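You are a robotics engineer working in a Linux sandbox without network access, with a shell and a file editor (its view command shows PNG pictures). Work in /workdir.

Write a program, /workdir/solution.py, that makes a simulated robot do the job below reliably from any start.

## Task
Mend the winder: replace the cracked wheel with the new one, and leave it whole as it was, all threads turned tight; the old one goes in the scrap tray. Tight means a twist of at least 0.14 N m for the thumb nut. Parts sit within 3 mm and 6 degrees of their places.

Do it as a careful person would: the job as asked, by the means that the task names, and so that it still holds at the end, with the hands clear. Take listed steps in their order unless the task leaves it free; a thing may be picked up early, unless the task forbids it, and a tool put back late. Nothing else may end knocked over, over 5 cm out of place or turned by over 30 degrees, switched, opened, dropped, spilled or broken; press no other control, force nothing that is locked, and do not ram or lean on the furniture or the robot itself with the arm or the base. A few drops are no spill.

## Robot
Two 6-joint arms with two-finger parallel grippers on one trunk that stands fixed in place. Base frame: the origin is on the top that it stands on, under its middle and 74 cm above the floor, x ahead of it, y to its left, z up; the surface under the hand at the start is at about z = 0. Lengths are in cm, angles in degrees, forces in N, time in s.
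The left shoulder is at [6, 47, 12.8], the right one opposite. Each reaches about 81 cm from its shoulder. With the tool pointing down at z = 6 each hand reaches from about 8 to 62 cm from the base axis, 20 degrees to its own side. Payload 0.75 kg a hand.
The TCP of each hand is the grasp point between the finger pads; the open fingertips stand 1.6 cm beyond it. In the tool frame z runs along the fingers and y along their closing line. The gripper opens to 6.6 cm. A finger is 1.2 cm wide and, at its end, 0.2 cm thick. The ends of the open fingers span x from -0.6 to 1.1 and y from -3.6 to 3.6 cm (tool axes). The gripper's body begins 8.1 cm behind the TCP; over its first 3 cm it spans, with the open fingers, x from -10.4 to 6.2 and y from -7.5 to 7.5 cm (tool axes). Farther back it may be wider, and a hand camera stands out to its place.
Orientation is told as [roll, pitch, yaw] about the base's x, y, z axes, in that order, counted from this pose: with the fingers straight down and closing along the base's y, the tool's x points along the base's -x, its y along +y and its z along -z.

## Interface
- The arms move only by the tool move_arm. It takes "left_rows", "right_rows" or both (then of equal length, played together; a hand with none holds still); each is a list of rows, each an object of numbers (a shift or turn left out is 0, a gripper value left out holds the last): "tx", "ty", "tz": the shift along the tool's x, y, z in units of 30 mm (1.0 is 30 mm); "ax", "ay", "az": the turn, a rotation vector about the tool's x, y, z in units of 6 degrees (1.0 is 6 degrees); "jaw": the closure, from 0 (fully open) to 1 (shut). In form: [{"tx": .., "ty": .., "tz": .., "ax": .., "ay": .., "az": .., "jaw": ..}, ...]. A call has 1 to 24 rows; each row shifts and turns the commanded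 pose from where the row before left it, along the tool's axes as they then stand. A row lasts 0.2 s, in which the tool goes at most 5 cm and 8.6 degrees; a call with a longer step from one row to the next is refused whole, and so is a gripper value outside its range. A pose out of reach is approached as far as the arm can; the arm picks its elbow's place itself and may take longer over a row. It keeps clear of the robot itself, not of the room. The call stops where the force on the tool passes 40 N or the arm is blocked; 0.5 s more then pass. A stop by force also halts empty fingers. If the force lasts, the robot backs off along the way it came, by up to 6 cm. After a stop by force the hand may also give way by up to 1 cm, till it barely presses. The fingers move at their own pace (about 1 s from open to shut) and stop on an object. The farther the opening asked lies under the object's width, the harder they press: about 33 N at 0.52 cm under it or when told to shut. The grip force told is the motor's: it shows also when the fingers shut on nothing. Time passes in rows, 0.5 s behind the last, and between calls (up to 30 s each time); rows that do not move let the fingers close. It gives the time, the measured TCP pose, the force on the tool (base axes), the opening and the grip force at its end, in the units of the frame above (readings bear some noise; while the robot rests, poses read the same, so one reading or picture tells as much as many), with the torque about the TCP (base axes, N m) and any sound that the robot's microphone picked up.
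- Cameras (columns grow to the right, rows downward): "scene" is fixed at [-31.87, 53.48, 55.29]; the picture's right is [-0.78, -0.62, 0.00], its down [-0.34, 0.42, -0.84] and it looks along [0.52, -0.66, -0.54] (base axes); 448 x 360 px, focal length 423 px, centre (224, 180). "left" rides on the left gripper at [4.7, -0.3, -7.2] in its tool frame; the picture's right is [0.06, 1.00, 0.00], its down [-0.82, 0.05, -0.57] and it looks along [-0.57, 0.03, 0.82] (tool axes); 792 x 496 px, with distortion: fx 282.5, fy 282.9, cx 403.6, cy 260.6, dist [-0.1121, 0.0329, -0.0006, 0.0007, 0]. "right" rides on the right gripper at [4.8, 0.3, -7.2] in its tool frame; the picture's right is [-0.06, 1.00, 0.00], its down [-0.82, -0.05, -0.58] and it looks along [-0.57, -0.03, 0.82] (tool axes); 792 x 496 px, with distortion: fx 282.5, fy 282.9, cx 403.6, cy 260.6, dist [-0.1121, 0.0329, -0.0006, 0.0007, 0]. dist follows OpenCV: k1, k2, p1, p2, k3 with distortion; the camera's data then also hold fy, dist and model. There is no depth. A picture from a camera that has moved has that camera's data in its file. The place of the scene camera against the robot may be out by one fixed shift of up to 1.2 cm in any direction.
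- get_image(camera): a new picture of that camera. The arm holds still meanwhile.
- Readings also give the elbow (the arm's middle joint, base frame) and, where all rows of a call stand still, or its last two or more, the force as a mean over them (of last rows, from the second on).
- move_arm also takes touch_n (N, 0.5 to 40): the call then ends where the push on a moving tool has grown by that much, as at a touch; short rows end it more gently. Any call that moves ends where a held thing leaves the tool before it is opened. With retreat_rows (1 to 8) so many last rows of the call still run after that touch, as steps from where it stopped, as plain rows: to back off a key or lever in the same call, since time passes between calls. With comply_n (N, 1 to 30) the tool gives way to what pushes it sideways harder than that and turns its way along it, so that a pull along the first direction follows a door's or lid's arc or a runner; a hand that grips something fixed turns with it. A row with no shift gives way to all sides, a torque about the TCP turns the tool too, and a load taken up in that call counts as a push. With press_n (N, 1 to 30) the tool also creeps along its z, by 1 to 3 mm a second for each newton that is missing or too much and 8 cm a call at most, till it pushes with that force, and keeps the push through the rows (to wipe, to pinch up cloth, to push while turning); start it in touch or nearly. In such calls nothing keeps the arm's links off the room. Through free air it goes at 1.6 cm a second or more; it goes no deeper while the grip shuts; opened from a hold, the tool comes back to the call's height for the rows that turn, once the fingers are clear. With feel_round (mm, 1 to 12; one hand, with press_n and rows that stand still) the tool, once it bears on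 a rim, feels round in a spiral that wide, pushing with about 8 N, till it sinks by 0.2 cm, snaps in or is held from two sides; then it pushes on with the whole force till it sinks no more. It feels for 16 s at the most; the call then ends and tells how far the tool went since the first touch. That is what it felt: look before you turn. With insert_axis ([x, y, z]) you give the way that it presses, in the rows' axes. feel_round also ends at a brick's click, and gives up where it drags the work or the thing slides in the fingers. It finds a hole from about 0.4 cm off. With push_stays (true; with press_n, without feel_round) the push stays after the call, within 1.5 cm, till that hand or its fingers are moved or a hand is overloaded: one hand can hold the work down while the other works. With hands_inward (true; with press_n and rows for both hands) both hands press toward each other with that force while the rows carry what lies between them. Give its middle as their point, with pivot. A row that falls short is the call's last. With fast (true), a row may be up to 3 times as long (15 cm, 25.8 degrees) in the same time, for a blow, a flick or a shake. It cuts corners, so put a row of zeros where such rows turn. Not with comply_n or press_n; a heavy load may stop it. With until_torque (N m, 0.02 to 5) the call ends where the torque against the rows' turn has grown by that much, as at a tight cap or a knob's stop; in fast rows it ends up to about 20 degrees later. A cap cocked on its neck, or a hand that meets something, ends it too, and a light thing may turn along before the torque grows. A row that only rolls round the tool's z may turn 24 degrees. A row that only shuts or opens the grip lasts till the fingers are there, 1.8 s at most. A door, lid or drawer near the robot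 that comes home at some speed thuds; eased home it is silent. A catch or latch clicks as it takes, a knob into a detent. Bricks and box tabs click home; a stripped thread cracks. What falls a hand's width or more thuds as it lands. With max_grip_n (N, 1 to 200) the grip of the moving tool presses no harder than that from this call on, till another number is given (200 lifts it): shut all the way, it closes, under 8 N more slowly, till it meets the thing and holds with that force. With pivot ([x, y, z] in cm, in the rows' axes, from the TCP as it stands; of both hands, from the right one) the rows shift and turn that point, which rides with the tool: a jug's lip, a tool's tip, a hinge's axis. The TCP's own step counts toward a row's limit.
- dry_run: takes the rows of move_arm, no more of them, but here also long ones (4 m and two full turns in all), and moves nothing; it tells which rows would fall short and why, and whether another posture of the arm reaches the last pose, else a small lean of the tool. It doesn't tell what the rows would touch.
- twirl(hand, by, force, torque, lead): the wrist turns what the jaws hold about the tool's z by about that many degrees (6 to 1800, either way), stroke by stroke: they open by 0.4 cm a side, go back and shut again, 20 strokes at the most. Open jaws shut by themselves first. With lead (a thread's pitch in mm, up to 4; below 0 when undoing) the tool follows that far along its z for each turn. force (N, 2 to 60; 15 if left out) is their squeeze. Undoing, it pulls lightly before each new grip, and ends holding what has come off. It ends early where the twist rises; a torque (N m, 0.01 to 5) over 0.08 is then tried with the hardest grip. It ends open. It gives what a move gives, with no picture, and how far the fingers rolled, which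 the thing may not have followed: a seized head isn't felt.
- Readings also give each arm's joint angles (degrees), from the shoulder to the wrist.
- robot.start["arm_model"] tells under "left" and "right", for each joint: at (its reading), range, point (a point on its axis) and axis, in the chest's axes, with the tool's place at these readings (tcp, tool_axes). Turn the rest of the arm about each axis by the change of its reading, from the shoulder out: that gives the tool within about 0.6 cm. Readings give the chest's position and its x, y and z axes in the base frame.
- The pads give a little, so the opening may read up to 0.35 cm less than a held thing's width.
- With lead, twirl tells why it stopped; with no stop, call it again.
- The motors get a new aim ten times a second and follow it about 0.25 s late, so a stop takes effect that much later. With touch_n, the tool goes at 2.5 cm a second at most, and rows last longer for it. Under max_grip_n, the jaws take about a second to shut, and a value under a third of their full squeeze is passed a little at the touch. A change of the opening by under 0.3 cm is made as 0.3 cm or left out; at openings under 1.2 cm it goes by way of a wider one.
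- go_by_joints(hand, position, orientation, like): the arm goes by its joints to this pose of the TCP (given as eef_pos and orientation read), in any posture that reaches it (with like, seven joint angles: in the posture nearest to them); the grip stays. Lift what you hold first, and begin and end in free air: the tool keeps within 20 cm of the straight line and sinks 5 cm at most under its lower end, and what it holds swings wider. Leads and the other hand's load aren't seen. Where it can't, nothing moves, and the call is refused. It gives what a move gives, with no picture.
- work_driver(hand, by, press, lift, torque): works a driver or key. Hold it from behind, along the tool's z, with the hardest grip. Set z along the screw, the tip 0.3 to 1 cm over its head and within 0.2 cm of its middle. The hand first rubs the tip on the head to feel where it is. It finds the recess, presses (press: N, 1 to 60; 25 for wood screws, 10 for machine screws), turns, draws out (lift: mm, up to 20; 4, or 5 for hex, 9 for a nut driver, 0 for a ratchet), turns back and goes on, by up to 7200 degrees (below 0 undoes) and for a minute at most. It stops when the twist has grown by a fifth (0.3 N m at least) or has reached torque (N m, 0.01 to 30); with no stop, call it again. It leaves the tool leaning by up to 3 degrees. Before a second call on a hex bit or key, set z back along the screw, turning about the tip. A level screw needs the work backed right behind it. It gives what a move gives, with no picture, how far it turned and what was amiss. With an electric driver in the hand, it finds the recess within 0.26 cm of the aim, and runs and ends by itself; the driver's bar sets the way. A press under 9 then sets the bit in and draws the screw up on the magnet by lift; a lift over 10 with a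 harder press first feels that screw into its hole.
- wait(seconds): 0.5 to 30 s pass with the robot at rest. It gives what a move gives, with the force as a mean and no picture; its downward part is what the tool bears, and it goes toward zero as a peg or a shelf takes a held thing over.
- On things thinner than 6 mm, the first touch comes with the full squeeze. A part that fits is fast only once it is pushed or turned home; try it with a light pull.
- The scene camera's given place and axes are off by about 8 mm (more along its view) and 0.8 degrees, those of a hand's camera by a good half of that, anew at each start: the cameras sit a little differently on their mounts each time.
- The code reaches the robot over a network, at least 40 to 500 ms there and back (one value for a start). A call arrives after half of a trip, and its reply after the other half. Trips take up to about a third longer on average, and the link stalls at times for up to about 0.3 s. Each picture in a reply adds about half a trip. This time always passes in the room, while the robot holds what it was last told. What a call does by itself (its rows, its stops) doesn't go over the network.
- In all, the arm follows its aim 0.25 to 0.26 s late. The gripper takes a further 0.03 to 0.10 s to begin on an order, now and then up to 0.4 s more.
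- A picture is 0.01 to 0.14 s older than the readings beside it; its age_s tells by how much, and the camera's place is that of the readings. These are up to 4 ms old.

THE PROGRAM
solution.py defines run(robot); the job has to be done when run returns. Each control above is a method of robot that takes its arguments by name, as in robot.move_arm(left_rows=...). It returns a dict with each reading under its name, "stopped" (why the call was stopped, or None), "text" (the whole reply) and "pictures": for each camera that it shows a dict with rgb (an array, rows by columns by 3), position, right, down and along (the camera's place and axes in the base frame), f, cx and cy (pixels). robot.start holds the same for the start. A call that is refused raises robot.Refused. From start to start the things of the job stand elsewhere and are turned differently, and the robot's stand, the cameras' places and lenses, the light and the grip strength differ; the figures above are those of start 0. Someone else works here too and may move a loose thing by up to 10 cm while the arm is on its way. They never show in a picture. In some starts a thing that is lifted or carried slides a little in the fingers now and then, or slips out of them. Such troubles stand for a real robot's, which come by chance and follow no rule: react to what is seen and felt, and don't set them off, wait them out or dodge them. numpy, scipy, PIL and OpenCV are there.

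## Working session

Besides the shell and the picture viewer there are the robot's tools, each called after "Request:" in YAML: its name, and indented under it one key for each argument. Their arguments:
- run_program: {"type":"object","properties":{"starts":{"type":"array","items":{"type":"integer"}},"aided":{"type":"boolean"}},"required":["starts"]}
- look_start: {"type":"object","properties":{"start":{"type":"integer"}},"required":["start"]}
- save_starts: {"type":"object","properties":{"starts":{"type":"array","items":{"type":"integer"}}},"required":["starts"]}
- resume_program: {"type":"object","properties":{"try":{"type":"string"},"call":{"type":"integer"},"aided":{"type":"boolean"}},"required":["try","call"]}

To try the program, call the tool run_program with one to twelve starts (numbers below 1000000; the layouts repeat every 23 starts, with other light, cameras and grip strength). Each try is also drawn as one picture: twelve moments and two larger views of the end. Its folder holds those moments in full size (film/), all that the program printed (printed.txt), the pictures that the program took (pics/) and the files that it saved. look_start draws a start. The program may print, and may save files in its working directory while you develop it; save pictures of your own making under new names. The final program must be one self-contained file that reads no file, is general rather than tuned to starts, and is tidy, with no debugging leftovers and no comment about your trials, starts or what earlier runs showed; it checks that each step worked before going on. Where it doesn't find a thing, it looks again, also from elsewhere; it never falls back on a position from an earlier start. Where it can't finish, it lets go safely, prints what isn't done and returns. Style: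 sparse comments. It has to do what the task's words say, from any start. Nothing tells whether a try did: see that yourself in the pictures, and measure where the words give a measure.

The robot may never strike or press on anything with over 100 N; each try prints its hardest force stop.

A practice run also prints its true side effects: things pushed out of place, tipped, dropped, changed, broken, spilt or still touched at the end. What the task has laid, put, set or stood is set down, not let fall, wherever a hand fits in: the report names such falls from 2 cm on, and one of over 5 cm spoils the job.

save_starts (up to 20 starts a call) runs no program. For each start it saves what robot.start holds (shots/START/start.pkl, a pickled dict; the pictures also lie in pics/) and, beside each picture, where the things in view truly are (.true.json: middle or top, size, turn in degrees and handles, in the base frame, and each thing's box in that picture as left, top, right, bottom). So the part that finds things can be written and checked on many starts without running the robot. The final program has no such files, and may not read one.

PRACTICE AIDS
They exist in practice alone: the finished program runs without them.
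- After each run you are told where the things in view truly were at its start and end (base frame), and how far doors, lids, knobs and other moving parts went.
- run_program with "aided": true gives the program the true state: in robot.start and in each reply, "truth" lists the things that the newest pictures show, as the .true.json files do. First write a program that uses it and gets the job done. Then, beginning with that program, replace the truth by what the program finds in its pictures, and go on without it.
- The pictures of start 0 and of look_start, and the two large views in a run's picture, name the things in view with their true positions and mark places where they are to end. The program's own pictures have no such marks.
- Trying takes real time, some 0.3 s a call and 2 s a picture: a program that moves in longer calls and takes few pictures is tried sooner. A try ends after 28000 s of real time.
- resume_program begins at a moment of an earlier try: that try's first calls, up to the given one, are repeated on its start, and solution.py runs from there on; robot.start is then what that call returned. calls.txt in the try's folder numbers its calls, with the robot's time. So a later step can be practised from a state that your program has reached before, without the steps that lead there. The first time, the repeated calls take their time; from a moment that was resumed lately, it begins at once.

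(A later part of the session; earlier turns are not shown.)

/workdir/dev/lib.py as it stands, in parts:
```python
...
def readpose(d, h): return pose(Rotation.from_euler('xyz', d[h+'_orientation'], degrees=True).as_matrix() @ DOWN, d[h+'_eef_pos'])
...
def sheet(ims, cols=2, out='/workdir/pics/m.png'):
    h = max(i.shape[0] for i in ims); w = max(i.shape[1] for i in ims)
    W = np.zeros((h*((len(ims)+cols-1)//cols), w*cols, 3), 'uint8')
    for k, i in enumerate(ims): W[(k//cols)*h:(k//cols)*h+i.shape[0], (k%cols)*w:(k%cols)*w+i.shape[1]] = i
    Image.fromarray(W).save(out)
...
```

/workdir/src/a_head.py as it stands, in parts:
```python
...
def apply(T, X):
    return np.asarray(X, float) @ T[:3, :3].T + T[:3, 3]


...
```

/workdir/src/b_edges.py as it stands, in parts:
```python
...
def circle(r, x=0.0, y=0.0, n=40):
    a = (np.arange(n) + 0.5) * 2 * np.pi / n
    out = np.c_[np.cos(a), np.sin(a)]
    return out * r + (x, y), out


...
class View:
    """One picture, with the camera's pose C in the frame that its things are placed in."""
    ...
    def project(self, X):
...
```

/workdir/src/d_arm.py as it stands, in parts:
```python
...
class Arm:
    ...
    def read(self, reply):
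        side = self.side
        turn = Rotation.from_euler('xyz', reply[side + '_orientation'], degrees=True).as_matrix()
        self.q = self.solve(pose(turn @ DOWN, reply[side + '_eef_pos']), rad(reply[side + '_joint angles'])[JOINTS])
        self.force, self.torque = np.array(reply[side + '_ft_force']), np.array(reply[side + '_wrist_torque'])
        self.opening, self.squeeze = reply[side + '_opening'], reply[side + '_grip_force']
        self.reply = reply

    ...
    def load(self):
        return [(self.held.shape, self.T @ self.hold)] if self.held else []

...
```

```bash
cd /workdir && cat src/f_plan.py src/g_eyes.py
```

```text
# ---------------------------------------------------------------- planning

HOVER = 2.7
TIP = np.array([0.0, 0.0, 1.6])
LEANS = (0, 3, 6, 9, 12, 15, 18, 21, 25, 29, 33, 37)


class Miss(Exception):
    """A step has not worked."""


def ensure(ok, trouble):
    if not ok:
        raise Miss(trouble)


def spins(T):
    return [T @ flat(yaw=yaw) for yaw in range(0, 360, 15)]


def apart(A, B):
    return norm(A[:2, 3] - B[:2, 3])


class Part:
    """A loose thing. Its frame is on its axis at its underside; it looks the same after a turn by period."""

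    def __init__(self, name, shape, radius, period=0, seat=0.0, entry=AXLE_TOP, depth=0.0, width=0.0, pad=0.2, turns=(0,)):
        self.name, self.shape, self.radius, self.period = name, shape, radius, period
        self.seat, self.entry = seat, entry
        self.depth, self.width, self.pad, self.turns = depth, width, pad, turns
        self.gap = width + 1.5
        self.T, self.seen = None, False

    def grip(self, turn, lean):
        """Tool pose in the part's frame, with the fingertips at the height depth."""
        return hand((0, 0, self.depth), turn, lean) @ pose(p=-TIP - (self.pad, 0, 0))

    def hull(self, hold):
        """The lowest points of the fingers and of the part in their hold, in the tool's frame."""
        return np.vstack([FINGERTIPS, apply(hold, self.shape.P[::5]), apply(hold, self.shape.P[::5] * (1, 1, 0))])

    def alike(self, T):
        return [T] if self.period else spins(T)


def effort(site, arm, T, hull, margin=1.5):
    """How awkward it is to work at T and straight above it; infinite if the arm can't."""
    top = site.aloft(T, hull, HOVER)
    if not (arm.reaches(T, margin) and arm.reaches(top, margin)):
        return np.inf
    room = min(site.clearance([T, top]), site.headroom(T) + 1)
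    if room < 1.5:
        return np.inf
    return 0.03 * abs(wrap(yaw_of(T @ pose(DOWN)))) + 2 * max(0, arm.stretch(top) - 54) + 3 * max(0, 4 - room)


def easiest(site, arm, part, G, places, margin=1.5):
    """The effort for the easiest of these places of the part in the grip G, and that place."""
    hull = part.hull(inv(G))
    return min(((effort(site, arm, T @ G, hull, margin), T) for T in places), key=lambda e: e[0], default=(np.inf, None))


def plan_grip(site, part, T, goals):
    """The arm and the grip that best take the part from T to one of goals(arm)."""
    best = np.inf, None, None
    for arm in site.arms:
        places = goals(arm)
        for lean in LEANS:
            for turn in part.turns:
                G, cost = part.grip(turn, lean), 0.4 * lean + 0.05 * abs(wrap(turn, 90))
                if cost < best[0]:
                    there, source = easiest(site, arm, part, G, part.alike(T))
                    if cost + there < best[0]:
                        cost += there + easiest(site, arm, part, G, places)[0]
                        best = min(best, (cost, arm, inv(T) @ source @ G), key=lambda b: b[0])
    return best[1:]


def plan_strokes(site, nut):
    """The arm, lean and range of yaw that give the longest strokes on the nut."""
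    best, centre = (0, None), site.W[:3, 3] + UP * nut.seat
    for lean in (0, 6, 9, 12, 15, 18, 21):
        for arm in site.arms:
            G = nut.grip(0, lean)
            if best[0] > 180:
                break
            yaws = -arm.sign * deg(arm.swing(flat(*centre) @ G)) + np.arange(-155, 156, 5)
            run = []
            for yaw in yaws:
                T = flat(*centre, yaw) @ G
                run = run[-56:] + [yaw] if effort(site, arm, T, nut.hull(inv(G))) < np.inf else []
                if len(run) > 6:
                    worth = run[-1] - run[0] - 3 * lean - 30 * max(0, arm.stretch(T) - 52)
                    best = max(best, (worth, arm, lean, run[0], run[-1]), key=lambda b: b[0])
    ensure(best[1], 'no arm can turn the nut')
    return best[1:]


def plan_path(site, arm, start, goal):
    """Tool poses from start to goal that keep within reach and clear of the leaflet."""
    direct, hull = arm.route(start, goal, 3.5), arm.hull()
    middle, options = direct[len(direct) // 2], []
    for x, y in ((0, 0), (-4, 4), (4, 0), (-8, 8), (8, 0), (-12, 12)):
        via = shifted(middle, (x, y * arm.sign, 0))
        poses = arm.route(start, via, 3.5) + arm.route(via, goal, 3.5) if x else direct
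        poses = [site.aloft(T, hull) for T in poses]
        reached, room = all(arm.reaches(T, 0.3) for T in poses[:-1]), site.clearance(poses)
        if reached and room >= min(3, site.clearance([start, goal]) - 0.5):
            return poses
        options.append((reached and room > 1, room, poses))
    return max(options, key=lambda o: o[:2])[2]


def lookout(site, arm, point):
    """A tool pose from which the point is seen from well above, clear of the fingers."""
    for height, lean in ((24, 10), (24, 16), (24, 22), (19, 22), (19, 30), (16, 38), (22, 0), (18, -12)):
        T = hand((0, 0, height), 0, lean)
        eye, ray = apply(T, arm.mount[:3, 3]), T[:3, :3] @ (-0.17, 0, 0.98)
        spot = np.r_[point[:2], 0] - eye + ray * eye[2] / ray[2]
        for forward in (0, 4):
            U = shifted(T, spot + (forward, 0, 0))
            if arm.reaches(U, 1.5) and site.clearance([U]) > 2:
                return U
    return None


# ---------------------------------------------------------------- finding things

BASE = base_shape()


class Eyes:
    """Keeps track of the winder and the loose things. A mounted part's pose is kept in the winder's frame."""

    def __init__(self, site, things):
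        self.site, self.things, self.mounted = site, things, {}

    def where(self, part):
        return self.site.W @ self.mounted[part] if part in self.mounted else part.T

    def note(self, part, T):
        local = inv(self.site.W) @ T
        part.T, part.seen = T, True
        self.mounted.pop(part, None)
        if norm(local[:2, 3]) < 0.7 and local[2, 3] > part.seat - 0.6:
            self.mounted[part] = local

    def cover(self, arm, but=None):
        """The things that may hide edges from this arm's camera."""
        return [(part.shape, self.where(part)) for part in self.mounted if part is not but] + arm.load()

    def winder(self, view):
        """Refit the winder in this picture, searching all of it if need be."""
        site, arm = self.site, view.arm
        fit = Fit(None) if site.W is None else best_fit(view, BASE, [site.W], site.expect(arm), self.cover(arm))
        if fit.support < 0.6 or fit.count < 25:
            whole = Shape((BASE, 0), *[(part.shape, T[2, 3]) for part, T in self.mounted.items()])
            guesses = candidates(view, BASE, (16, 0, 0), 24, range(0, 360, 6), 0.6, 4)
            cov = spread((2, 2, 0.01), (0.01, 0.01, 6)) + spread(1, 4, arm.T[:3, 3] - guesses[0][:3, 3])
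            fit = best_fit(view, whole, guesses, cov, arm.load())
            if fit.support < 0.6 or fit.count < 80:
                return False
            if site.W is None:
                site.W = flat(*fit.T[:2, 3], 0, yaw_of(fit.T))
                site.loosen(10, 20)
                site.expect(arm)
        site.update(arm, fit)
        view.C = arm.camera(view.q)
        return True

    def plausible(self, part, fit):
        others = [self.where(other) for other in self.things if other.seen and other is not part and other.width]
        return fit.support > 0.6 and fit.count > 20 and (
            part in self.mounted or not part.width or all(norm(fit.T[:3, 3] - T[:3, 3]) > 2.5 for T in others))

    def refit(self, view, part):
        """Refit a thing near its last place."""
        cov = spread((0.08, 0.08, 0.4), (1.5, 1.5, 5)) if part in self.mounted else spread((1, 1, 0.6), (3, 3, 6))
        fit = best_fit(view, part.shape, [self.where(part)], cov, self.cover(view.arm, part))
        if self.plausible(part, fit):
            self.note(part, fit.T)
            return True
        return False

    def search(self, view, part, centre, radius):
        """Look for a thing that lies anywhere within radius of centre."""
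        self.mounted.pop(part, None)
        yaw = 0 if part.T is None else yaw_of(part.T)
        yaws = yaw + np.arange(-part.period / 2, part.period / 2, 7.5) if part.period else [yaw]
        guesses = candidates(view, part.shape, np.r_[centre[:2], 0.4], radius, yaws, 0.2 + 0.045 * part.radius, 5)
        fits = [best_fit(view, part.shape, [T], spread((1.5, 1.5, 0.7), (6, 6, 8)), self.cover(view.arm)) for T in guesses]
        fits = [fit for fit in fits if self.plausible(part, fit)]
        if fits:
            self.note(part, max(fits, key=lambda fit: fit.merit).T)
        return bool(fits)

    def in_hand(self, view):
        """Refit the held part, which may have slid or swung between the fingers."""
        arm, view = view.arm, copy.copy(view)
        view.C, lever = arm.mount, TIP - 0.3 * UP - arm.hold[:3, 3]
        fit = best_fit(view, arm.held.shape, [arm.hold], spread((0.3, 0.06, 0.3), (1, 4, 1.5), lever))
        if fit.support < 0.7:
            guesses = [nudge(arm.hold, swivel(lever) @ (x, 0, z, 0, rad(swing), 0))
                       for x in (-0.4, 0, 0.4) for z in (-0.3, 0.3) for swing in (-16, 0, 16)]
            again = best_fit(view, arm.held.shape, guesses, spread((0.4, 0.1, 0.4), (3, 10, 4), lever))
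            fit = again if again.merit > 1.15 * fit.merit else fit
        ensure(fit.support > 0.5, f'the {arm.held.name} is not seen in the hand')
        arm.hold = fit.T
```

```bash
cd /workdir && cat src/h_job.py
```

```text
# ---------------------------------------------------------------- the job

PITCH = 0.125
TRIES = 6
LOOKOUTS = [(16, 0), (13, 22), (13, -22), (27, 33), (27, -33), (5, 28), (5, -28), (26, 12), (26, -12)]


class Job:
    def __init__(self, robot):
        self.robot = robot
        self.arms = [Arm(robot, 'left'), Arm(robot, 'right')]
        self.site = Site(self.arms)
        self.nut = Part('thumb nut', nut_shape(), 1.4, seat=6.3, depth=0.4, width=2.72, pad=0)
        self.crank = Part('crank', crank_shape(), 6.2, 360, 5.3, depth=0.25, width=2.53,
                          turns=[end + turn for end in (0, 180) for turn in (0, -12, 12, -24, 24)])
        self.bridge = Part('bearing bridge', bridge_shape(), 6.7, 180, 3.6, 5.3, depth=0.2, width=4.13, turns=(90, -90))
        self.old = Part('cracked wheel', wheel_shape(ANY), 4.2, seat=1.8, depth=2.1, width=2.72)
        self.new = Part('new wheel', wheel_shape(DARK), 4.2, seat=1.8, depth=2.1, width=2.72)
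        self.tray = Part('scrap tray', tray_shape(), 8.8, 90)
        self.eyes = Eyes(self.site, [self.nut, self.crank, self.bridge, self.old, self.new, self.tray])
        for part in (self.old, self.bridge, self.crank, self.nut):
            self.eyes.mounted[part], part.seen = flat(z=part.seat), True
        self.busy, self.tight = None, False

    # ---- moving about

    def go(self, arm, poses, **options):
        done = arm.follow(poses, **options)
        self.check_hold(arm)
        ensure(done, f'the {arm.side} arm was stopped: {arm.reply["stopped"] or "out of reach"}')

    def check_hold(self, arm):
        part = arm.held
        if part and arm.opening < part.width - 0.7:
            part.T, part.seen, arm.held = arm.T @ arm.hold, False, None
            raise Miss(f'the {part.name} slipped out')

    def rise(self, arm):
        top = self.site.aloft(arm.T, arm.hull())
        if top[2, 3] > arm.T[2, 3] + 0.8:
            self.go(arm, arm.route(arm.T, top, 1.0 if arm.held else 1.5))

    def travel(self, arm, goal):
        """Go to goal, or to straight above it if it is low."""
        if self.busy not in (None, arm):
            self.rest(self.busy)
        self.busy = arm
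        self.rise(arm)
        self.go(arm, plan_path(self.site, arm, arm.T, self.site.aloft(goal, arm.hull())))

    def rest(self, arm):
        self.travel(arm, hand((27, 35 * arm.sign, 24), 0, 10))
        self.busy = None

    def lower(self, arm, T, floor, newtons):
        """Go down toward T till the tool is borne. A touch above the height floor counts only if it stays."""
        for _ in range(5):
            before = arm.T[2, 3]
            done = arm.move(T, 0.4, free=False, touch_n=newtons)
            self.check_hold(arm)
            if done or arm.T[2, 3] < floor or arm.T[2, 3] > before - 0.2:
                break
        return not done

    # ---- looking

    def survey(self):
        site, views = self.site, []
        for arm in self.arms:
            calibrated = arm.calibrate(self.robot.start['pictures'][arm.side])
            self.rest(arm)
            if not calibrated:
                arm.calibrate(self.robot.get_image(camera=arm.side)['pictures'][arm.side])
            views.append(arm.look())
        for arm in self.arms:
            self.travel(arm, hand((20, 20 * arm.sign, 25), 0, 22))
            views.append(arm.look())
            views.append(self.find_winder(arm))
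        for view in views:
            view.C = view.arm.camera(view.q)
        for view in views[3::2]:
            site.learn_wood(view)
        for view in views[::-1]:
            site.map_table(view)
        site.find_walls()
        site.find_leaflet([views[k] for k in (0, 1, 2, 4)])
        for part in (self.new, self.tray):
            any(self.eyes.search(view, part, (14, 24 * view.arm.sign), 22) for view in views[2::2])

    def find_winder(self, arm):
        x, y = (16, 2 * arm.sign) if self.site.W is None else self.site.W[:2, 3]
        for dx, dy in ((0, 0), (0, 8), (6, 4), (-4, 10), (8, 14)):
            T = lookout(self.site, arm, (x + dx, y + dy * arm.sign))
            if T is not None:
                self.travel(arm, T)
                view = arm.look()
                if self.eyes.winder(view):
                    return view
        raise Miss('the winder is not found')

    def find(self, part):
        last = (16, 0) if part.T is None else tuple(part.T[:2, 3])
        for point in sorted(LOOKOUTS + [last], key=lambda p: norm(np.subtract(p, last))):
            arm = self.busy if self.busy and abs(point[1]) < 6 else self.arms[int(point[1] < 0)]
            T = lookout(self.site, arm, point)
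            if T is not None:
                self.travel(arm, T)
                if self.eyes.search(arm.look(), part, point, 20):
                    return
        raise Miss(f'the {part.name} is not found')

    def watch(self, arm):
        """Measure the held part and the winder."""
        view = arm.look()
        if arm.held:
            self.eyes.in_hand(view)
        if not self.eyes.winder(view):
            self.find_winder(arm)
            raise Miss('the winder was not where it had been')
        return view

    def sight(self, arm, part):
        """Measure a thing's place; gives how far that is from where it was thought to be."""
        before = self.eyes.where(part)
        view = self.watch(arm) if part in self.eyes.mounted else arm.look()
        part.T = self.eyes.where(part)
        part.seen = self.eyes.refit(view, part) or self.eyes.search(view, part, part.T[:, 3], 12)
        ensure(part.seen, f'the {part.name} is not where it was')
        return apart(before, part.T)

    # ---- picking and placing

    def parking(self, arm, part):
        taken = [(other.T, other.radius) for other in self.eyes.things
                 if other.seen and other is not part and other not in self.eyes.mounted]
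        taken += [(self.site.W @ flat(x), 8.5) for x in (-1, 3, 7)]
        return [T for place in self.site.parking(arm, part.radius, taken) for T in spins(place)]

    def close_in(self, arm, part, G):
        """Bring the open fingers down round the part to the grip G; False if the part has moved."""
        self.travel(arm, raised(self.eyes.where(part) @ G, HOVER))
        arm.jaws(part.gap)
        if self.sight(arm, part) > 1.5 or effort(self.site, arm, part.T @ G, part.hull(inv(G)), 0.5) == np.inf:
            return False
        self.go(arm, arm.route(arm.T, raised(part.T @ G, HOVER), 1.5))
        if self.sight(arm, part) > 1:
            return False
        T = part.T @ G
        arm.settle(raised(T, HOVER), 0.1, 3)
        self.lower(arm, T, T[2, 3] + 0.2, 10)
        ensure(arm.T[2, 3] < T[2, 3] + 0.5, f'the fingers met something over the {part.name}')
        arm.settle(T, 0.1, 3)
        return True

    def shut(self, arm, part, newtons):
        arm.jaws(0, newtons)
        ensure(-0.45 < arm.opening - part.width < 0.3, f'the fingers did not close on the {part.name}')

    def take(self, arm, part):
        hold = inv(arm.T) @ self.eyes.where(part)
        arm.held, arm.hold = part, shifted(hold, (0, -apply(hold, UP * (part.depth + 0.4))[1], 0))
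        self.eyes.mounted.pop(part, None)
        part.seen = False
        self.rise(arm)
        self.eyes.in_hand(arm.look())

    def pick(self, part, goals):
        for _ in range(4):
            T = self.eyes.where(part)
            arm, G = plan_grip(self.site, part, T, goals)
            if not arm:
                arm, G = plan_grip(self.site, part, T, lambda arm: self.parking(arm, part))
            ensure(arm, f'no arm can take the {part.name}')
            if self.close_in(arm, part, G):
                self.shut(arm, part, 25)
                self.take(arm, part)
                return arm
        raise Miss(f'the {part.name} keeps moving')

    def choose(self, arm, places):
        cost, place = easiest(self.site, arm, arm.held, inv(arm.hold), places, 0.5)
        ensure(cost < np.inf, f'the {arm.held.name} cannot be placed as it is held')
        return place

    def release(self, arm):
        part, T = arm.held, arm.T @ arm.hold
        arm.jaws(part.gap)
        arm.held = None
        self.eyes.note(part, T)
        self.go(arm, arm.route(arm.T, raised(arm.T, 3.5), 1.0))
        self.sight(arm, part)

    def set_down(self, arm, place):
        self.travel(arm, place @ inv(arm.hold))
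        self.eyes.in_hand(arm.look())
        T = place @ inv(arm.hold)
        self.go(arm, arm.route(arm.T, raised(T, 4), 1.5))
        touched = self.lower(arm, raised(T, -1.5), T[2, 3] + 0.5, 6)
        ensure(touched and arm.T[2, 3] < T[2, 3] + 1.1, f'the {arm.held.name} found no clear place to lie on')
        self.release(arm)

    def park(self, arm):
        self.set_down(arm, self.choose(arm, self.parking(arm, arm.held)))

    def draw_near(self, arm, T):
        """Stop beside T, where the held part does not hide what lies under it."""
        way = (arm.T[:3, 3] - T[:3, 3]) * (0.3, 1, 0)
        if norm(way) > 4:
            self.travel(arm, shifted(self.site.aloft(T, arm.hull(), 8), way * 10 / norm(way)))

    def tray_places(self, arm=None):
        return spins(flat(*self.tray.T[:2, 3], 0.4))

    def scrap(self, arm):
        for _ in range(3):
            self.draw_near(arm, self.choose(arm, self.tray_places()) @ inv(arm.hold))
            if self.sight(arm, self.tray) < 3:
                break
        self.set_down(arm, self.choose(arm, self.tray_places()))

    def seats(self, part):
        return part.alike(self.site.W @ flat(z=part.seat))

    def offer(self, arm, seat, aside):
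        """Hold the part just over the top of the axle, or of the pins, in line with its seat."""
        part = arm.held
        over = flat(*aside, part.entry + 0.5 - part.seat) @ seat
        for _ in range(4):
            arm.settle(self.site.W @ over @ inv(arm.hold), 0.06, 4, arm.hold[:3, 3])
            self.watch(arm)
            if apart(self.site.W @ over, arm.T @ arm.hold) < 0.09:
                break

    def thread(self, arm, seat, goal):
        """Lower the held part over the axle till it is borne below the height goal."""
        part, site = arm.held, self.site
        self.draw_near(arm, site.W @ seat @ inv(arm.hold))
        self.watch(arm)
        self.travel(arm, site.W @ seat @ inv(arm.hold))
        self.watch(arm)
        for aside in ((0, 0), (0, 0), (0.12, 0), (-0.06, 0.1), (-0.06, -0.1)):
            ensure(effort(site, arm, site.W @ seat @ inv(arm.hold), arm.hull(), 0.2) < np.inf, f'the {part.name} has slid too far')
            self.offer(arm, seat, aside)
            T = site.W @ flat(*aside) @ seat @ inv(arm.hold)
            self.lower(arm, raised(T, -0.8), T[2, 3] + goal - part.seat, 7)
            if (arm.T @ arm.hold)[2, 3] < goal:
                return
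            self.go(arm, arm.route(arm.T, raised(T, part.entry + 0.5 - part.seat), 0.5))
        raise Miss(f'the {part.name} does not go on')

    def mount(self, arm):
        part = arm.held
        self.thread(arm, inv(self.site.W) @ self.choose(arm, self.seats(part)), part.seat + 0.25)
        self.release(arm)

    # ---- the nut

    def nut_pose(self, yaw, lean, rise=0.0):
        return flat(*self.site.W[:2, 3], self.eyes.mounted[self.nut][2, 3] + rise, yaw) @ self.nut.grip(0, lean)

    def swing(self, arm, lean, start, end, loaded):
        """Turn the hand about the axle; gives the twist that is then read, counted along the turn."""
        if lean:
            yaws = np.linspace(start, end, int(abs(end - start) / 7) + 2)[1:]
            self.go(arm, [self.nut_pose(yaw, lean, loaded * PITCH * (yaw - start) / 360) for yaw in yaws], free=not loaded)
        else:
            ensure(arm.roll(end - start), 'the wrist was stopped')
        return -arm.torque[2] * np.sign(end - start)

    def regrip(self, arm, yaw, lean, newtons):
        """With the open fingers round the nut, measure it, centre on it and shut."""
        self.sight(arm, self.nut)
        ensure(self.nut in self.eyes.mounted, 'the nut is not on the axle')
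        arm.settle(self.nut_pose(yaw, lean), 0.08, 3)
        self.shut(arm, self.nut, newtons)

    def reach_nut(self, arm, yaw, lean):
        ensure(self.close_in(arm, self.nut, inv(self.eyes.where(self.nut)) @ self.nut_pose(yaw, lean)), 'the nut has moved')

    def unscrew(self):
        nut = self.nut
        arm, lean, first, last = plan_strokes(self.site, nut)
        self.tight = False
        self.reach_nut(arm, first, lean)
        idle = self.swing(arm, lean, first, first + 25, False)
        end, stiff, turned = first + 25, True, 0
        while turned < 10 * 360:
            self.swing(arm, lean, end, first, False)
            self.regrip(arm, first, lean, 200 if stiff else 14)
            end = first + 25 if stiff else last
            twist = self.swing(arm, lean, first, end, True)
            turned += 120 if stiff else end - first
            stiff = twist > idle + 0.1
            if not stiff and self.eyes.mounted[nut][2, 3] + PITCH * (end - first) / 360 > 6.85:
                T = arm.T
                arm.lift(0.6, free=False)
                if arm.T[2, 3] > T[2, 3] + 0.3:
                    self.take(arm, nut)
                    return arm
                arm.move(T, free=False)
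            arm.jaws(nut.gap)
        raise Miss('the nut does not come off')

    def screw_on(self):
        nut = self.nut
        arm, lean, first, last = plan_strokes(self.site, nut)
        if nut not in self.eyes.mounted:
            self.bring_nut(arm, lean, last)
            self.swing(arm, lean, last, first, True)
            arm.jaws(nut.gap)
        else:
            self.reach_nut(arm, first, lean)
        self.swing(arm, lean, first, last, False)
        idle = self.swing(arm, lean, last, last - 25, False)
        end, turned, snug = last - 25, 0, False
        while not snug:
            ensure(turned < 10 * 360, 'the nut does not run down')
            self.swing(arm, lean, end, last, False)
            self.regrip(arm, last, lean, 14)
            end, turned = first, turned + last - first
            snug = self.swing(arm, lean, last, end, True) > idle + 0.08 and self.eyes.mounted[nut][2, 3] < nut.seat + 0.3
            arm.jaws(nut.gap)
        firm = 0
        for _ in range(16):
            self.swing(arm, lean, end, last, False)
            self.regrip(arm, last, lean, 200)
            end = last - 25
            firm = firm + 1 if self.swing(arm, lean, last, end, True) > idle + 0.17 else 0
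            arm.jaws(nut.gap)
            if firm == 2:
                self.tight = True
                self.go(arm, arm.route(arm.T, raised(arm.T, 3.5), 1.0))
                self.sight(arm, nut)
                return
        raise Miss('the nut does not get tight')

    def bring_nut(self, arm, lean, yaw):
        nut, G = self.nut, self.nut.grip(0, lean)
        for _ in range(4):
            cost, source = easiest(self.site, arm, nut, G, spins(nut.T))
            ensure(cost < np.inf, 'the nut is out of reach')
            if self.close_in(arm, nut, inv(nut.T) @ source @ G):
                break
        else:
            raise Miss('the nut keeps moving')
        self.shut(arm, nut, 25)
        self.take(arm, nut)
        tool = flat(*self.site.W[:2, 3], nut.seat, yaw) @ G
        self.thread(arm, flat(0, 0, nut.seat, yaw_of(inv(self.site.W) @ tool @ arm.hold)), 7.45)
        self.eyes.note(nut, arm.T @ arm.hold)
        arm.held = None

    # ---- the steps

    def parked(self, part):
        return part not in self.eyes.mounted and abs(apply(inv(self.site.W @ flat(3)), part.T[:3, 3])[:2] / (10, 7)).max() > 1.2

    def scrapped(self, part):
        return part not in self.eyes.mounted and abs(apply(inv(self.tray.T), part.T[:3, 3])).max() < 2.6

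    def seated(self, part):
        if part not in self.eyes.mounted:
            return False
        T = self.eyes.mounted[part]
        return (norm(T[:3, 3] - UP * part.seat) < 0.25 and tilt_of(T) < 4
                and (abs(wrap(yaw_of(T), part.period)) < 4 if part.period else part is not self.nut or self.tight))

    def take_off(self, part):
        if part is self.nut and part in self.eyes.mounted:
            self.park(self.unscrew())
        else:
            self.park(self.pick(part, lambda arm: self.parking(arm, part)))

    def throw_out(self, part):
        if not self.tray.seen:
            self.find(self.tray)
        self.scrap(self.pick(part, self.tray_places))

    def put_on(self, part):
        if part is self.nut:
            self.screw_on()
        else:
            self.mount(self.pick(part, lambda arm: self.seats(part)))

    def recover(self):
        """Back to empty hands, clear of everything."""
        for arm in self.arms:
            for _ in range(3):
                try:
                    if arm.held:
                        self.park(arm)
                    if arm is self.busy:
                        arm.jaws(min(max(arm.opening + 1, 4.2), OPEN))
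                        self.rise(arm)
                    break
                except (Miss, self.robot.Refused) as trouble:
                    print('While clearing up:', trouble)

    def achieve(self, done, action, part):
        for _ in range(TRIES):
            try:
                if not part.seen:
                    self.find(part)
                if not done(part):
                    action(part)
                if done(part):
                    return
            except (Miss, self.robot.Refused) as trouble:
                print('Trying again:', trouble)
                self.recover()
        raise Miss(f'the {part.name} could not be brought to its place')

    def mend(self):
        self.survey()
        for part in (self.nut, self.crank, self.bridge):
            self.achieve(self.parked, self.take_off, part)
        self.achieve(self.scrapped, self.throw_out, self.old)
        for part in (self.new, self.bridge, self.crank, self.nut):
            self.achieve(self.seated, self.put_on, part)
        self.rest(self.busy)


def run(robot):
    job = Job(robot)
    try:
        job.mend()
        print('The winder is mended and the cracked wheel is in the scrap tray.')
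    except (Miss, robot.Refused) as trouble:
        job.recover()
        print('Not done:', trouble)
```

```bash
cd /workdir && cat dev/hook.py && cat dev/mk.sh dev/lg.sh && cat dev/lib2.py && cat dev/ov.py
```

```text
# ---- dev hooks
import pickle as _pk, time as _time
_LOG = open('log.txt', 'w')
np.set_printoptions(suppress=True, linewidth=220, precision=2)
def log(*a): print(*a, file=_LOG, flush=True)
_N = [0]; _TR = {}; _T = [0]; _DEPTH = [0]
def _ori(T): return Rotation.from_matrix(T[:3, :3] @ DOWN).as_euler('xyz', degrees=True).round(1)
def _po(T): return f"{T[:3, 3].round(2)} {Rotation.from_matrix(T[:3, :3]).as_euler('xyz', degrees=True).round(1)}"
def _notes(r): return [l for l in r['text'].split('\n') if l and not l.startswith(('left_', 'right_', 'chest', 't:')) and 'joints allow' not in l]
_read = Arm.read
def _rd(s, r):
    _read(s, r); _T[0] = r['t']
    log(f"      [{r['t']:.0f}] {s.side[0]}", s.T[:3, 3].round(2), _ori(s.T), 'F', s.force, 'Mz', s.torque[2], 'op', s.opening, s.squeeze, (r['stopped'] or '')[:70], *([n[:90] for n in _notes(r) if not r['stopped']] if r['t'] else []))
Arm.read = _rd
def _look(s):
    r = s.robot.get_image(camera=s.side); pic = r['pictures'][s.side]
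    view = View(pic, s.T @ s.mount); mask_fingers(view, s.T, s.opening); _N[0] += 1; view.arm, view.q = s, s.q
    _TR.clear(); _TR.update({t['name']: t for t in r.get('truth') or [] if 'centre' in t})
    j = _JOB[0]
    _pk.dump(dict(pic=pic, T=s.T, mount=s.mount, opening=s.opening, q=s.q, offset=s.offset, side=s.side, truth=r.get('truth'), t=s.reply['t'],
                  W=j.site.W, leaflet=j.site.leaflet, cov=j.site.cov, wood={a.side: w for a, w in j.site.wood.items()}, arms=[(a.q, a.offset, a.mount, a.room) for a in j.arms], seen=[p.name for p in j.eyes.things if p.seen], held=s.held and s.held.name, hold=s.hold, mounted={p.name: T for p, T in j.eyes.mounted.items()}, parts={p.name: p.T for p in j.eyes.things}), open(f'v{_N[0]:03d}.pkl', 'wb'))
    log('    look', _N[0], s.side); view.n = _N[0]
    return view
Arm.look = _look
_JOB = [None]; _init = Job.__init__
def _in(s, robot): _JOB[0] = s; _init(s, robot)
Job.__init__ = _in
_bf = best_fit; _LAST = [None]
def best_fit(*a, **k):
    f = _bf(*a, **k); _LAST[0] = f; _FITS.append(f'{f.support:.2f}/{f.count:.0f}'); return f
_FITS = []
def _true(name):
    t = _TR.get(name)
    if not t: return None
    if name == 'bobbin winder': return flat(*t['centre'][:2], 0, t['yaw']) @ flat(-3)
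    T = flat(*t['centre'][:2], t['foot_top_z'][0], t['yaw'])
    return T @ flat(.55) if name == 'crank' else T
def _tr(name):
    T, W = _true(name), _true('bobbin winder')
    if T is None: return ''
    if W is not None and apart(T, W) < 3: T = inv(W) @ T; return f"TRUEw {T[:3, 3].round(2)} yaw {yaw_of(T):.0f} tilt {_TR[name]['tilt']}"
    return f"TRUE {T[:3, 3].round(2)} yaw {yaw_of(T):.0f} tilt {_TR[name]['tilt']}"
def _rel(j, T):
    L = inv(j.site.W) @ T
    return 'w' + _po(L) if norm(L[:2, 3]) < 3 else _po(T)
def _wrap(cls, name, after=None, level=1):
    f = getattr(cls, name)
    def g(s, *a, **k):
        args = ' '.join(getattr(x, 'name', None) or getattr(x, 'side', None) or (f'{x:.1f}' if isinstance(x, (int, float)) else '') for x in a)
        if not after: log(' ' * level + f'{name.upper()} {args} t={_T[0]:.0f}')
        del _FITS[:]
        try: r = f(s, *a, **k)
        except Miss as e:
            if not hasattr(e, 'told'): e.told = 1; log('!! MISS in', name, ':', e, *_FITS)
            raise
        if after: log(' ' * level + name, args, *_FITS, after(s, r, *a))
        return r
    setattr(cls, name, g)
for _n in 'survey find find_winder take_off throw_out put_on recover'.split(): _wrap(Job, _n, level=0)
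for _n in 'close_in take set_down thread offer release'.split(): _wrap(Job, _n)
_wrap(Job, 'swing', lambda s, r, *a: f'twist {r:.2f}', 2)
_wrap(Job, 'lower', lambda s, r, arm, T, *a: f'touched {r} dz {arm.T[2, 3] - T[2, 3]:.2f} ' + (_rel(s, arm.T @ arm.hold) if arm.held else ''), 2)
_wrap(Job, 'achieve', lambda s, r, *a: 'DONE', 0)
_wrap(Eyes, 'winder', lambda s, r, v: f"{r} {s.site.W is not None and np.r_[s.site.W[:2, 3], yaw_of(s.site.W)].round(2)} {deg(v.arm.offset).round(1)} " + (f"TRUE {_true('bobbin winder')[:2, 3].round(2)} {_TR['bobbin winder']['yaw']}" if 'bobbin winder' in _TR else ''), 3)
for _n in ('refit', 'search'): _wrap(Eyes, _n, lambda s, r, v, p, *a: f"{r} {_rel(s, p.T) if r else ''} {_tr(p.name)}", 3)
_wrap(Eyes, 'in_hand', lambda s, r, v: f"hold {v.arm.hold[:3, 3].round(2)} {_ori(v.arm.hold)} at {_rel(s, v.arm.T @ v.arm.hold)} {_tr(v.arm.held.name)}", 3)
_pg, _ps = plan_grip, plan_strokes
def plan_grip(site, part, T, goals):
    t = _time.process_time(); arm, G = _pg(site, part, T, goals); log('  plan', part.name, arm and (arm.side, _ori(T @ G)), f'{_time.process_time() - t:.1f}s'); return arm, G
def plan_strokes(site, nut):
    t = _time.process_time(); r = _ps(site, nut); log('  strokes', r[0].side, np.round(r[1:]), f'{_time.process_time() - t:.1f}s'); return r
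_fl = Site.find_leaflet
def _fl2(s, views):
    r = _fl(s, views); log('  leaflet', round(r, 2), s.leaflet is not None and _po(s.leaflet), 'rooms', [float(a.room) for a in s.arms]); _pk.dump(s.bare, open('bare.pkl', 'wb'))
Site.find_leaflet = _fl2
#!/bin/bash
cd /workdir; cat src/*.py dev/hook.py "$@" > solution.py; python -m py_compile solution.py
#!/bin/bash
# lg.sh RUN FROM_REGEX [N] : condensed log;  ALL=1 keeps the per-call lines
f=/workdir/runs/$1/log.txt
if [ -n "$ALL" ]; then awk -v p="$2" '$0~p{f=1} f' $f | grep -v "^    look"; else awk -v p="$2" '$0~p{f=1} f' $f | grep -v "^      \[" | grep -v "^    look"; fi | sed -E 's/  +/ /g; s/\[ /[/g; s/ \]/]/g' | cut -c1-${W:-170} | head -${3:-60}
exec(open('/workdir/dev/lib.py').read())
import time, json
class Rb: pass
def arms_for(st):
    r = Rb(); r.start = pickle.load(open(f'/workdir/shots/{st % 23}/start.pkl', 'rb')); return [Arm(r, 'left'), Arm(r, 'right')]
def ldv(run, n):
    d = pickle.load(open(f'/workdir/runs/{run}/v{n:03d}.pkl', 'rb'))
    v = View(d['pic'], d['T'] @ d['mount']); mask_fingers(v, d['T'], d['opening']); return d, v
def po(T): return f"{T[:3, 3].round(2)} {Rotation.from_matrix(T[:3, :3]).as_euler('xyz', degrees=True).round(1)}"
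def ori(T): return Rotation.from_matrix(T[:3, :3] @ DOWN).as_euler('xyz', degrees=True).round(1)
def last(run): return len(glob.glob(f'/workdir/runs/{run}/v*.pkl'))
def restore(run, n):
    st = int(run.split('start')[1]); r = Rb(); r.start = pickle.load(open(f'/workdir/shots/{st % 23}/start.pkl', 'rb')); j = Job(r)
    d, v = ldv(run, n); s = j.site; s.W, s.leaflet = d['W'], d.get('leaflet'); s.bare = pickle.load(open(f'/workdir/runs/{run}/bare.pkl', 'rb'))
    if 'cov' in d: s.cov = d['cov']
    for a, x in zip(j.arms, d.get('arms', [])): a.q, a.offset, a.mount, a.room = x; s.last[a] = a.q; s.wood[a] = d['wood'].get(a.side)
    a = j.arms[d['side'] == 'right']; a.q, a.offset, a.mount, a.opening = d['q'], d['offset'], d['mount'], d['opening']; v.arm, v.q = a, a.q
    j.eyes.mounted.clear()
    for p in j.eyes.things:
        p.T = d['parts'][p.name]; p.seen = p.name in d['seen'] if 'seen' in d else True
        if p.name in d['mounted']: j.eyes.mounted[p] = d['mounted'][p.name]
        if p.name == d['held']: a.held, a.hold = p, d['hold']
    return j, v, d
exec(open('/workdir/dev/lib2.py').read())
import argparse
SH = {'thumb nut': nut_shape(), 'crank': crank_shape(), 'bearing bridge': bridge_shape(), 'cracked wheel': wheel_shape(ANY), 'new wheel': wheel_shape(DARK), 'scrap tray': tray_shape()}
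if __name__ == '__main__':
  ap = argparse.ArgumentParser(); ap.add_argument('run'); ap.add_argument('n', nargs='+', type=int); ap.add_argument('-c', type=int, default=3); ap.add_argument('-s', type=float, default=1); ap.add_argument('-b', type=int, nargs=4, default=[0,0,792,496]); ap.add_argument('-r', action='store_true')
  a = ap.parse_args(); ims = []
  for n in a.n:
    d, v = ldv(a.run, n); items = []
    try: e, _ = ldv(a.run, n + 1)
    except Exception: e = d
    if not a.r:
      if d['held']: items.append((SH[d['held']], d['T'] @ (e if e['held'] else d)['hold']))
      if d['W'] is not None: items += [(base_shape(), d['W'])] + [(SH[k], d['W'] @ T) for k, T in d['mounted'].items()]
      items += [(SH[k], T) for k, T in e['parts'].items() if T is not None and k not in d['mounted'] and k != d['held']]
    im = overlay(v, items, a.s, a.b); cv2.putText(im, str(n), (4,18), 0, .6, (255,255,0), 2); ims.append(im)
  sheet(ims, a.c)
```

```bash
cd /workdir && ls runs/021_start4 | grep -v "^v[0-9]" ; ls runs/021_start4/film runs/021_start4/pics | head -30; cat dev/lib.py | head -60
```

```text
bare.pkl
calls.txt
film
film.png
log.txt
pics
printed.txt
solution.py
runs/021_start4/film:
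00_0s.png
01_36s.png
02_59s.png
03_78s.png
04_102s.png
05_128s.png
06_166s.png
07_208s.png
08_260s.png
09_304s.png
10_376s.png
11_459s.png

runs/021_start4/pics:
000_left.json
000_left.png
000_right.json
000_right.png
000_scene.json
000_scene.png
002_left.json
002_left.png
005_right.json
005_right.png
007_left.json
007_left.png
009_left.json
009_left.png
013_right.json
import pickle, glob, sys, os
for f in sorted(glob.glob('/workdir/src/*.py')): exec(compile(open(f).read(), f, 'exec'))
from PIL import Image
np.set_printoptions(suppress=True, linewidth=200, precision=3)
def readpose(d, h): return pose(Rotation.from_euler('xyz', d[h+'_orientation'], degrees=True).as_matrix() @ DOWN, d[h+'_eef_pos'])
def ld(f):
    d = pickle.load(open(f, 'rb')); return d, d['pictures'][d['hand']]
def overlay(view, items, scale=2, crop=None, gamma=0.8):
    im = (255*(view.rgb/255.)**gamma).astype('uint8')
    im = cv2.resize(im, None, fx=scale, fy=scale, interpolation=cv2.INTER_CUBIC)
    for k, (shape, T) in enumerate(items):
        idx = view.visible(shape, T, [o for j, o in enumerate(items) if j != k])
        if not len(idx): continue
        uv, n = view.normals(shape, T, idx); off, w = view.find_edges(uv, n, shape.colour[idx], 2)
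        for p, o, ww in zip(uv, off, w):
            c = (0,255,0) if ww > .5 and abs(o) < 1.1 else ((255,255,0) if ww > .1 and abs(o) < 1.1 else (255,0,255))
            cv2.circle(im, tuple((((p+.5)*scale-.5)*8).round().astype(int)), 10, c, -1, cv2.LINE_AA, 3)
    if crop: im = im[int(crop[1]*scale):int(crop[3]*scale), int(crop[0]*scale):int(crop[2]*scale)]
    return im
def sheet(ims, cols=2, out='/workdir/pics/m.png'):
    h = max(i.shape[0] for i in ims); w = max(i.shape[1] for i in ims)
    W = np.zeros((h*((len(ims)+cols-1)//cols), w*cols, 3), 'uint8')
    for k, i in enumerate(ims): W[(k//cols)*h:(k//cols)*h+i.shape[0], (k%cols)*w:(k%cols)*w+i.shape[1]] = i
    Image.fromarray(W).save(out)
def calibrate(build, par, free, obs, iters=(6,4,3,2,2), verbose=True):
    """obs: list of dict(s=[(view, extra, others)], T, prior, anchor); build(par, extra)->Shape"""
    for reach in iters:
        Hs = np.zeros((len(free),)*2); gs = np.zeros(len(free)); keep = []; allr = []; cache = {}
        for o in obs:
            T = o['T']; Haa = o['prior'].copy(); ga = o['prior']@diff(o.get('anchor', T), T); Hab = np.zeros((6, len(free)))
            for view, extra, others in o['s']:
                if extra not in cache: cache[extra] = build(par, extra), [build({**par, k: par[k]+1e-3}, extra) for k in free]
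                S, SS = cache[extra]
                idx = view.visible(S, T, others)
                if not len(idx): continue
                uv, n = view.normals(S, T, idx)
                off, wt = view.find_edges(uv, n, S.colour[idx], reach)
                r = -off; w = wt/(1+(r/(.4*reach))**2)**2
                f = lambda s, U: ((view.project(apply(U, s.P[idx]))-uv)*n).sum(1)
                A = np.stack([f(S, nudge(T, e*1e-4))/1e-4 for e in np.eye(6)], 1); B = np.stack([f(s, T)/1e-3 for s in SS], 1)
                Haa += A.T@(A*w[:, None]); Hab += A.T@(B*w[:, None]); ga += A.T@(w*r)
                Hs += B.T@(B*w[:, None]); gs += B.T@(w*r); allr.append(r[wt > .5])
            Hs -= Hab.T@np.linalg.solve(Haa, Hab); gs -= Hab.T@np.linalg.solve(Haa, ga)
            keep.append((Haa, Hab, ga))
        Hs += np.eye(len(free))*20
        dp = -np.linalg.solve(Hs, gs)
        for k, d in zip(free, dp): par[k] += d
        for o, (Haa, Hab, ga) in zip(obs, keep): o['T'] = nudge(o['T'], -np.linalg.solve(Haa, ga+Hab@dp))
        allr = np.concatenate(allr)
    sd = np.sqrt(np.diag(inv(Hs)))
    if verbose: print('mad', np.median(abs(allr)).round(3), len(allr)); print(', '.join(f'{k}={par[k]:.3f}({s:.3f})' for k, s in zip(free, sd)))
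    return par
```

View /workdir/start0/pics/000_scene.png

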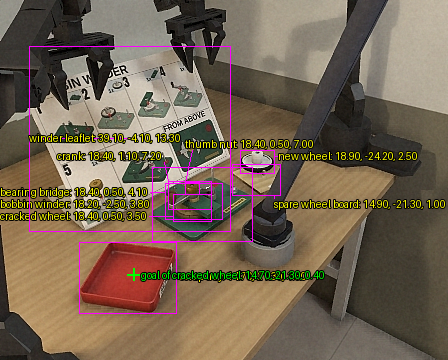

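```bash
cd /workdir && cat > dev/t1.py <<'EOF'
exec(open('/workdir/dev/lib2.py').read())
ims=[]
for st in (4,9,14,2):
    s = pickle.load(open(f'/workdir/shots/{st}/start.pkl','rb'))
    v = View(s['pictures']['scene']); k=3
    im = cv2.resize((255*(v.rgb/255.)**.55).astype('uint8'), None, fx=k, fy=k, interpolation=cv2.INTER_CUBIC)
    for h in ('left','right'):
        T = readpose(s,h)
        for z in (-8.1,-11.1):
            P = v.project(apply(T, [(-10.4,-7.5,z),(6.2,-7.5,z),(6.2,7.5,z),(-10.4,7.5,z)]))*k
            cv2.polylines(im,[P.astype(np.int32)],True,(0,255,0),1)
            cv2.circle(im, tuple(P[0].astype(int)), 4,(255,0,0),-1); cv2.circle(im, tuple(P[3].astype(int)), 4,(255,0,0),-1)
    ims.append(im[:420,:900])
sheet(ims,2)
EOF
python dev/t1.py
```

```text
(no output)
```

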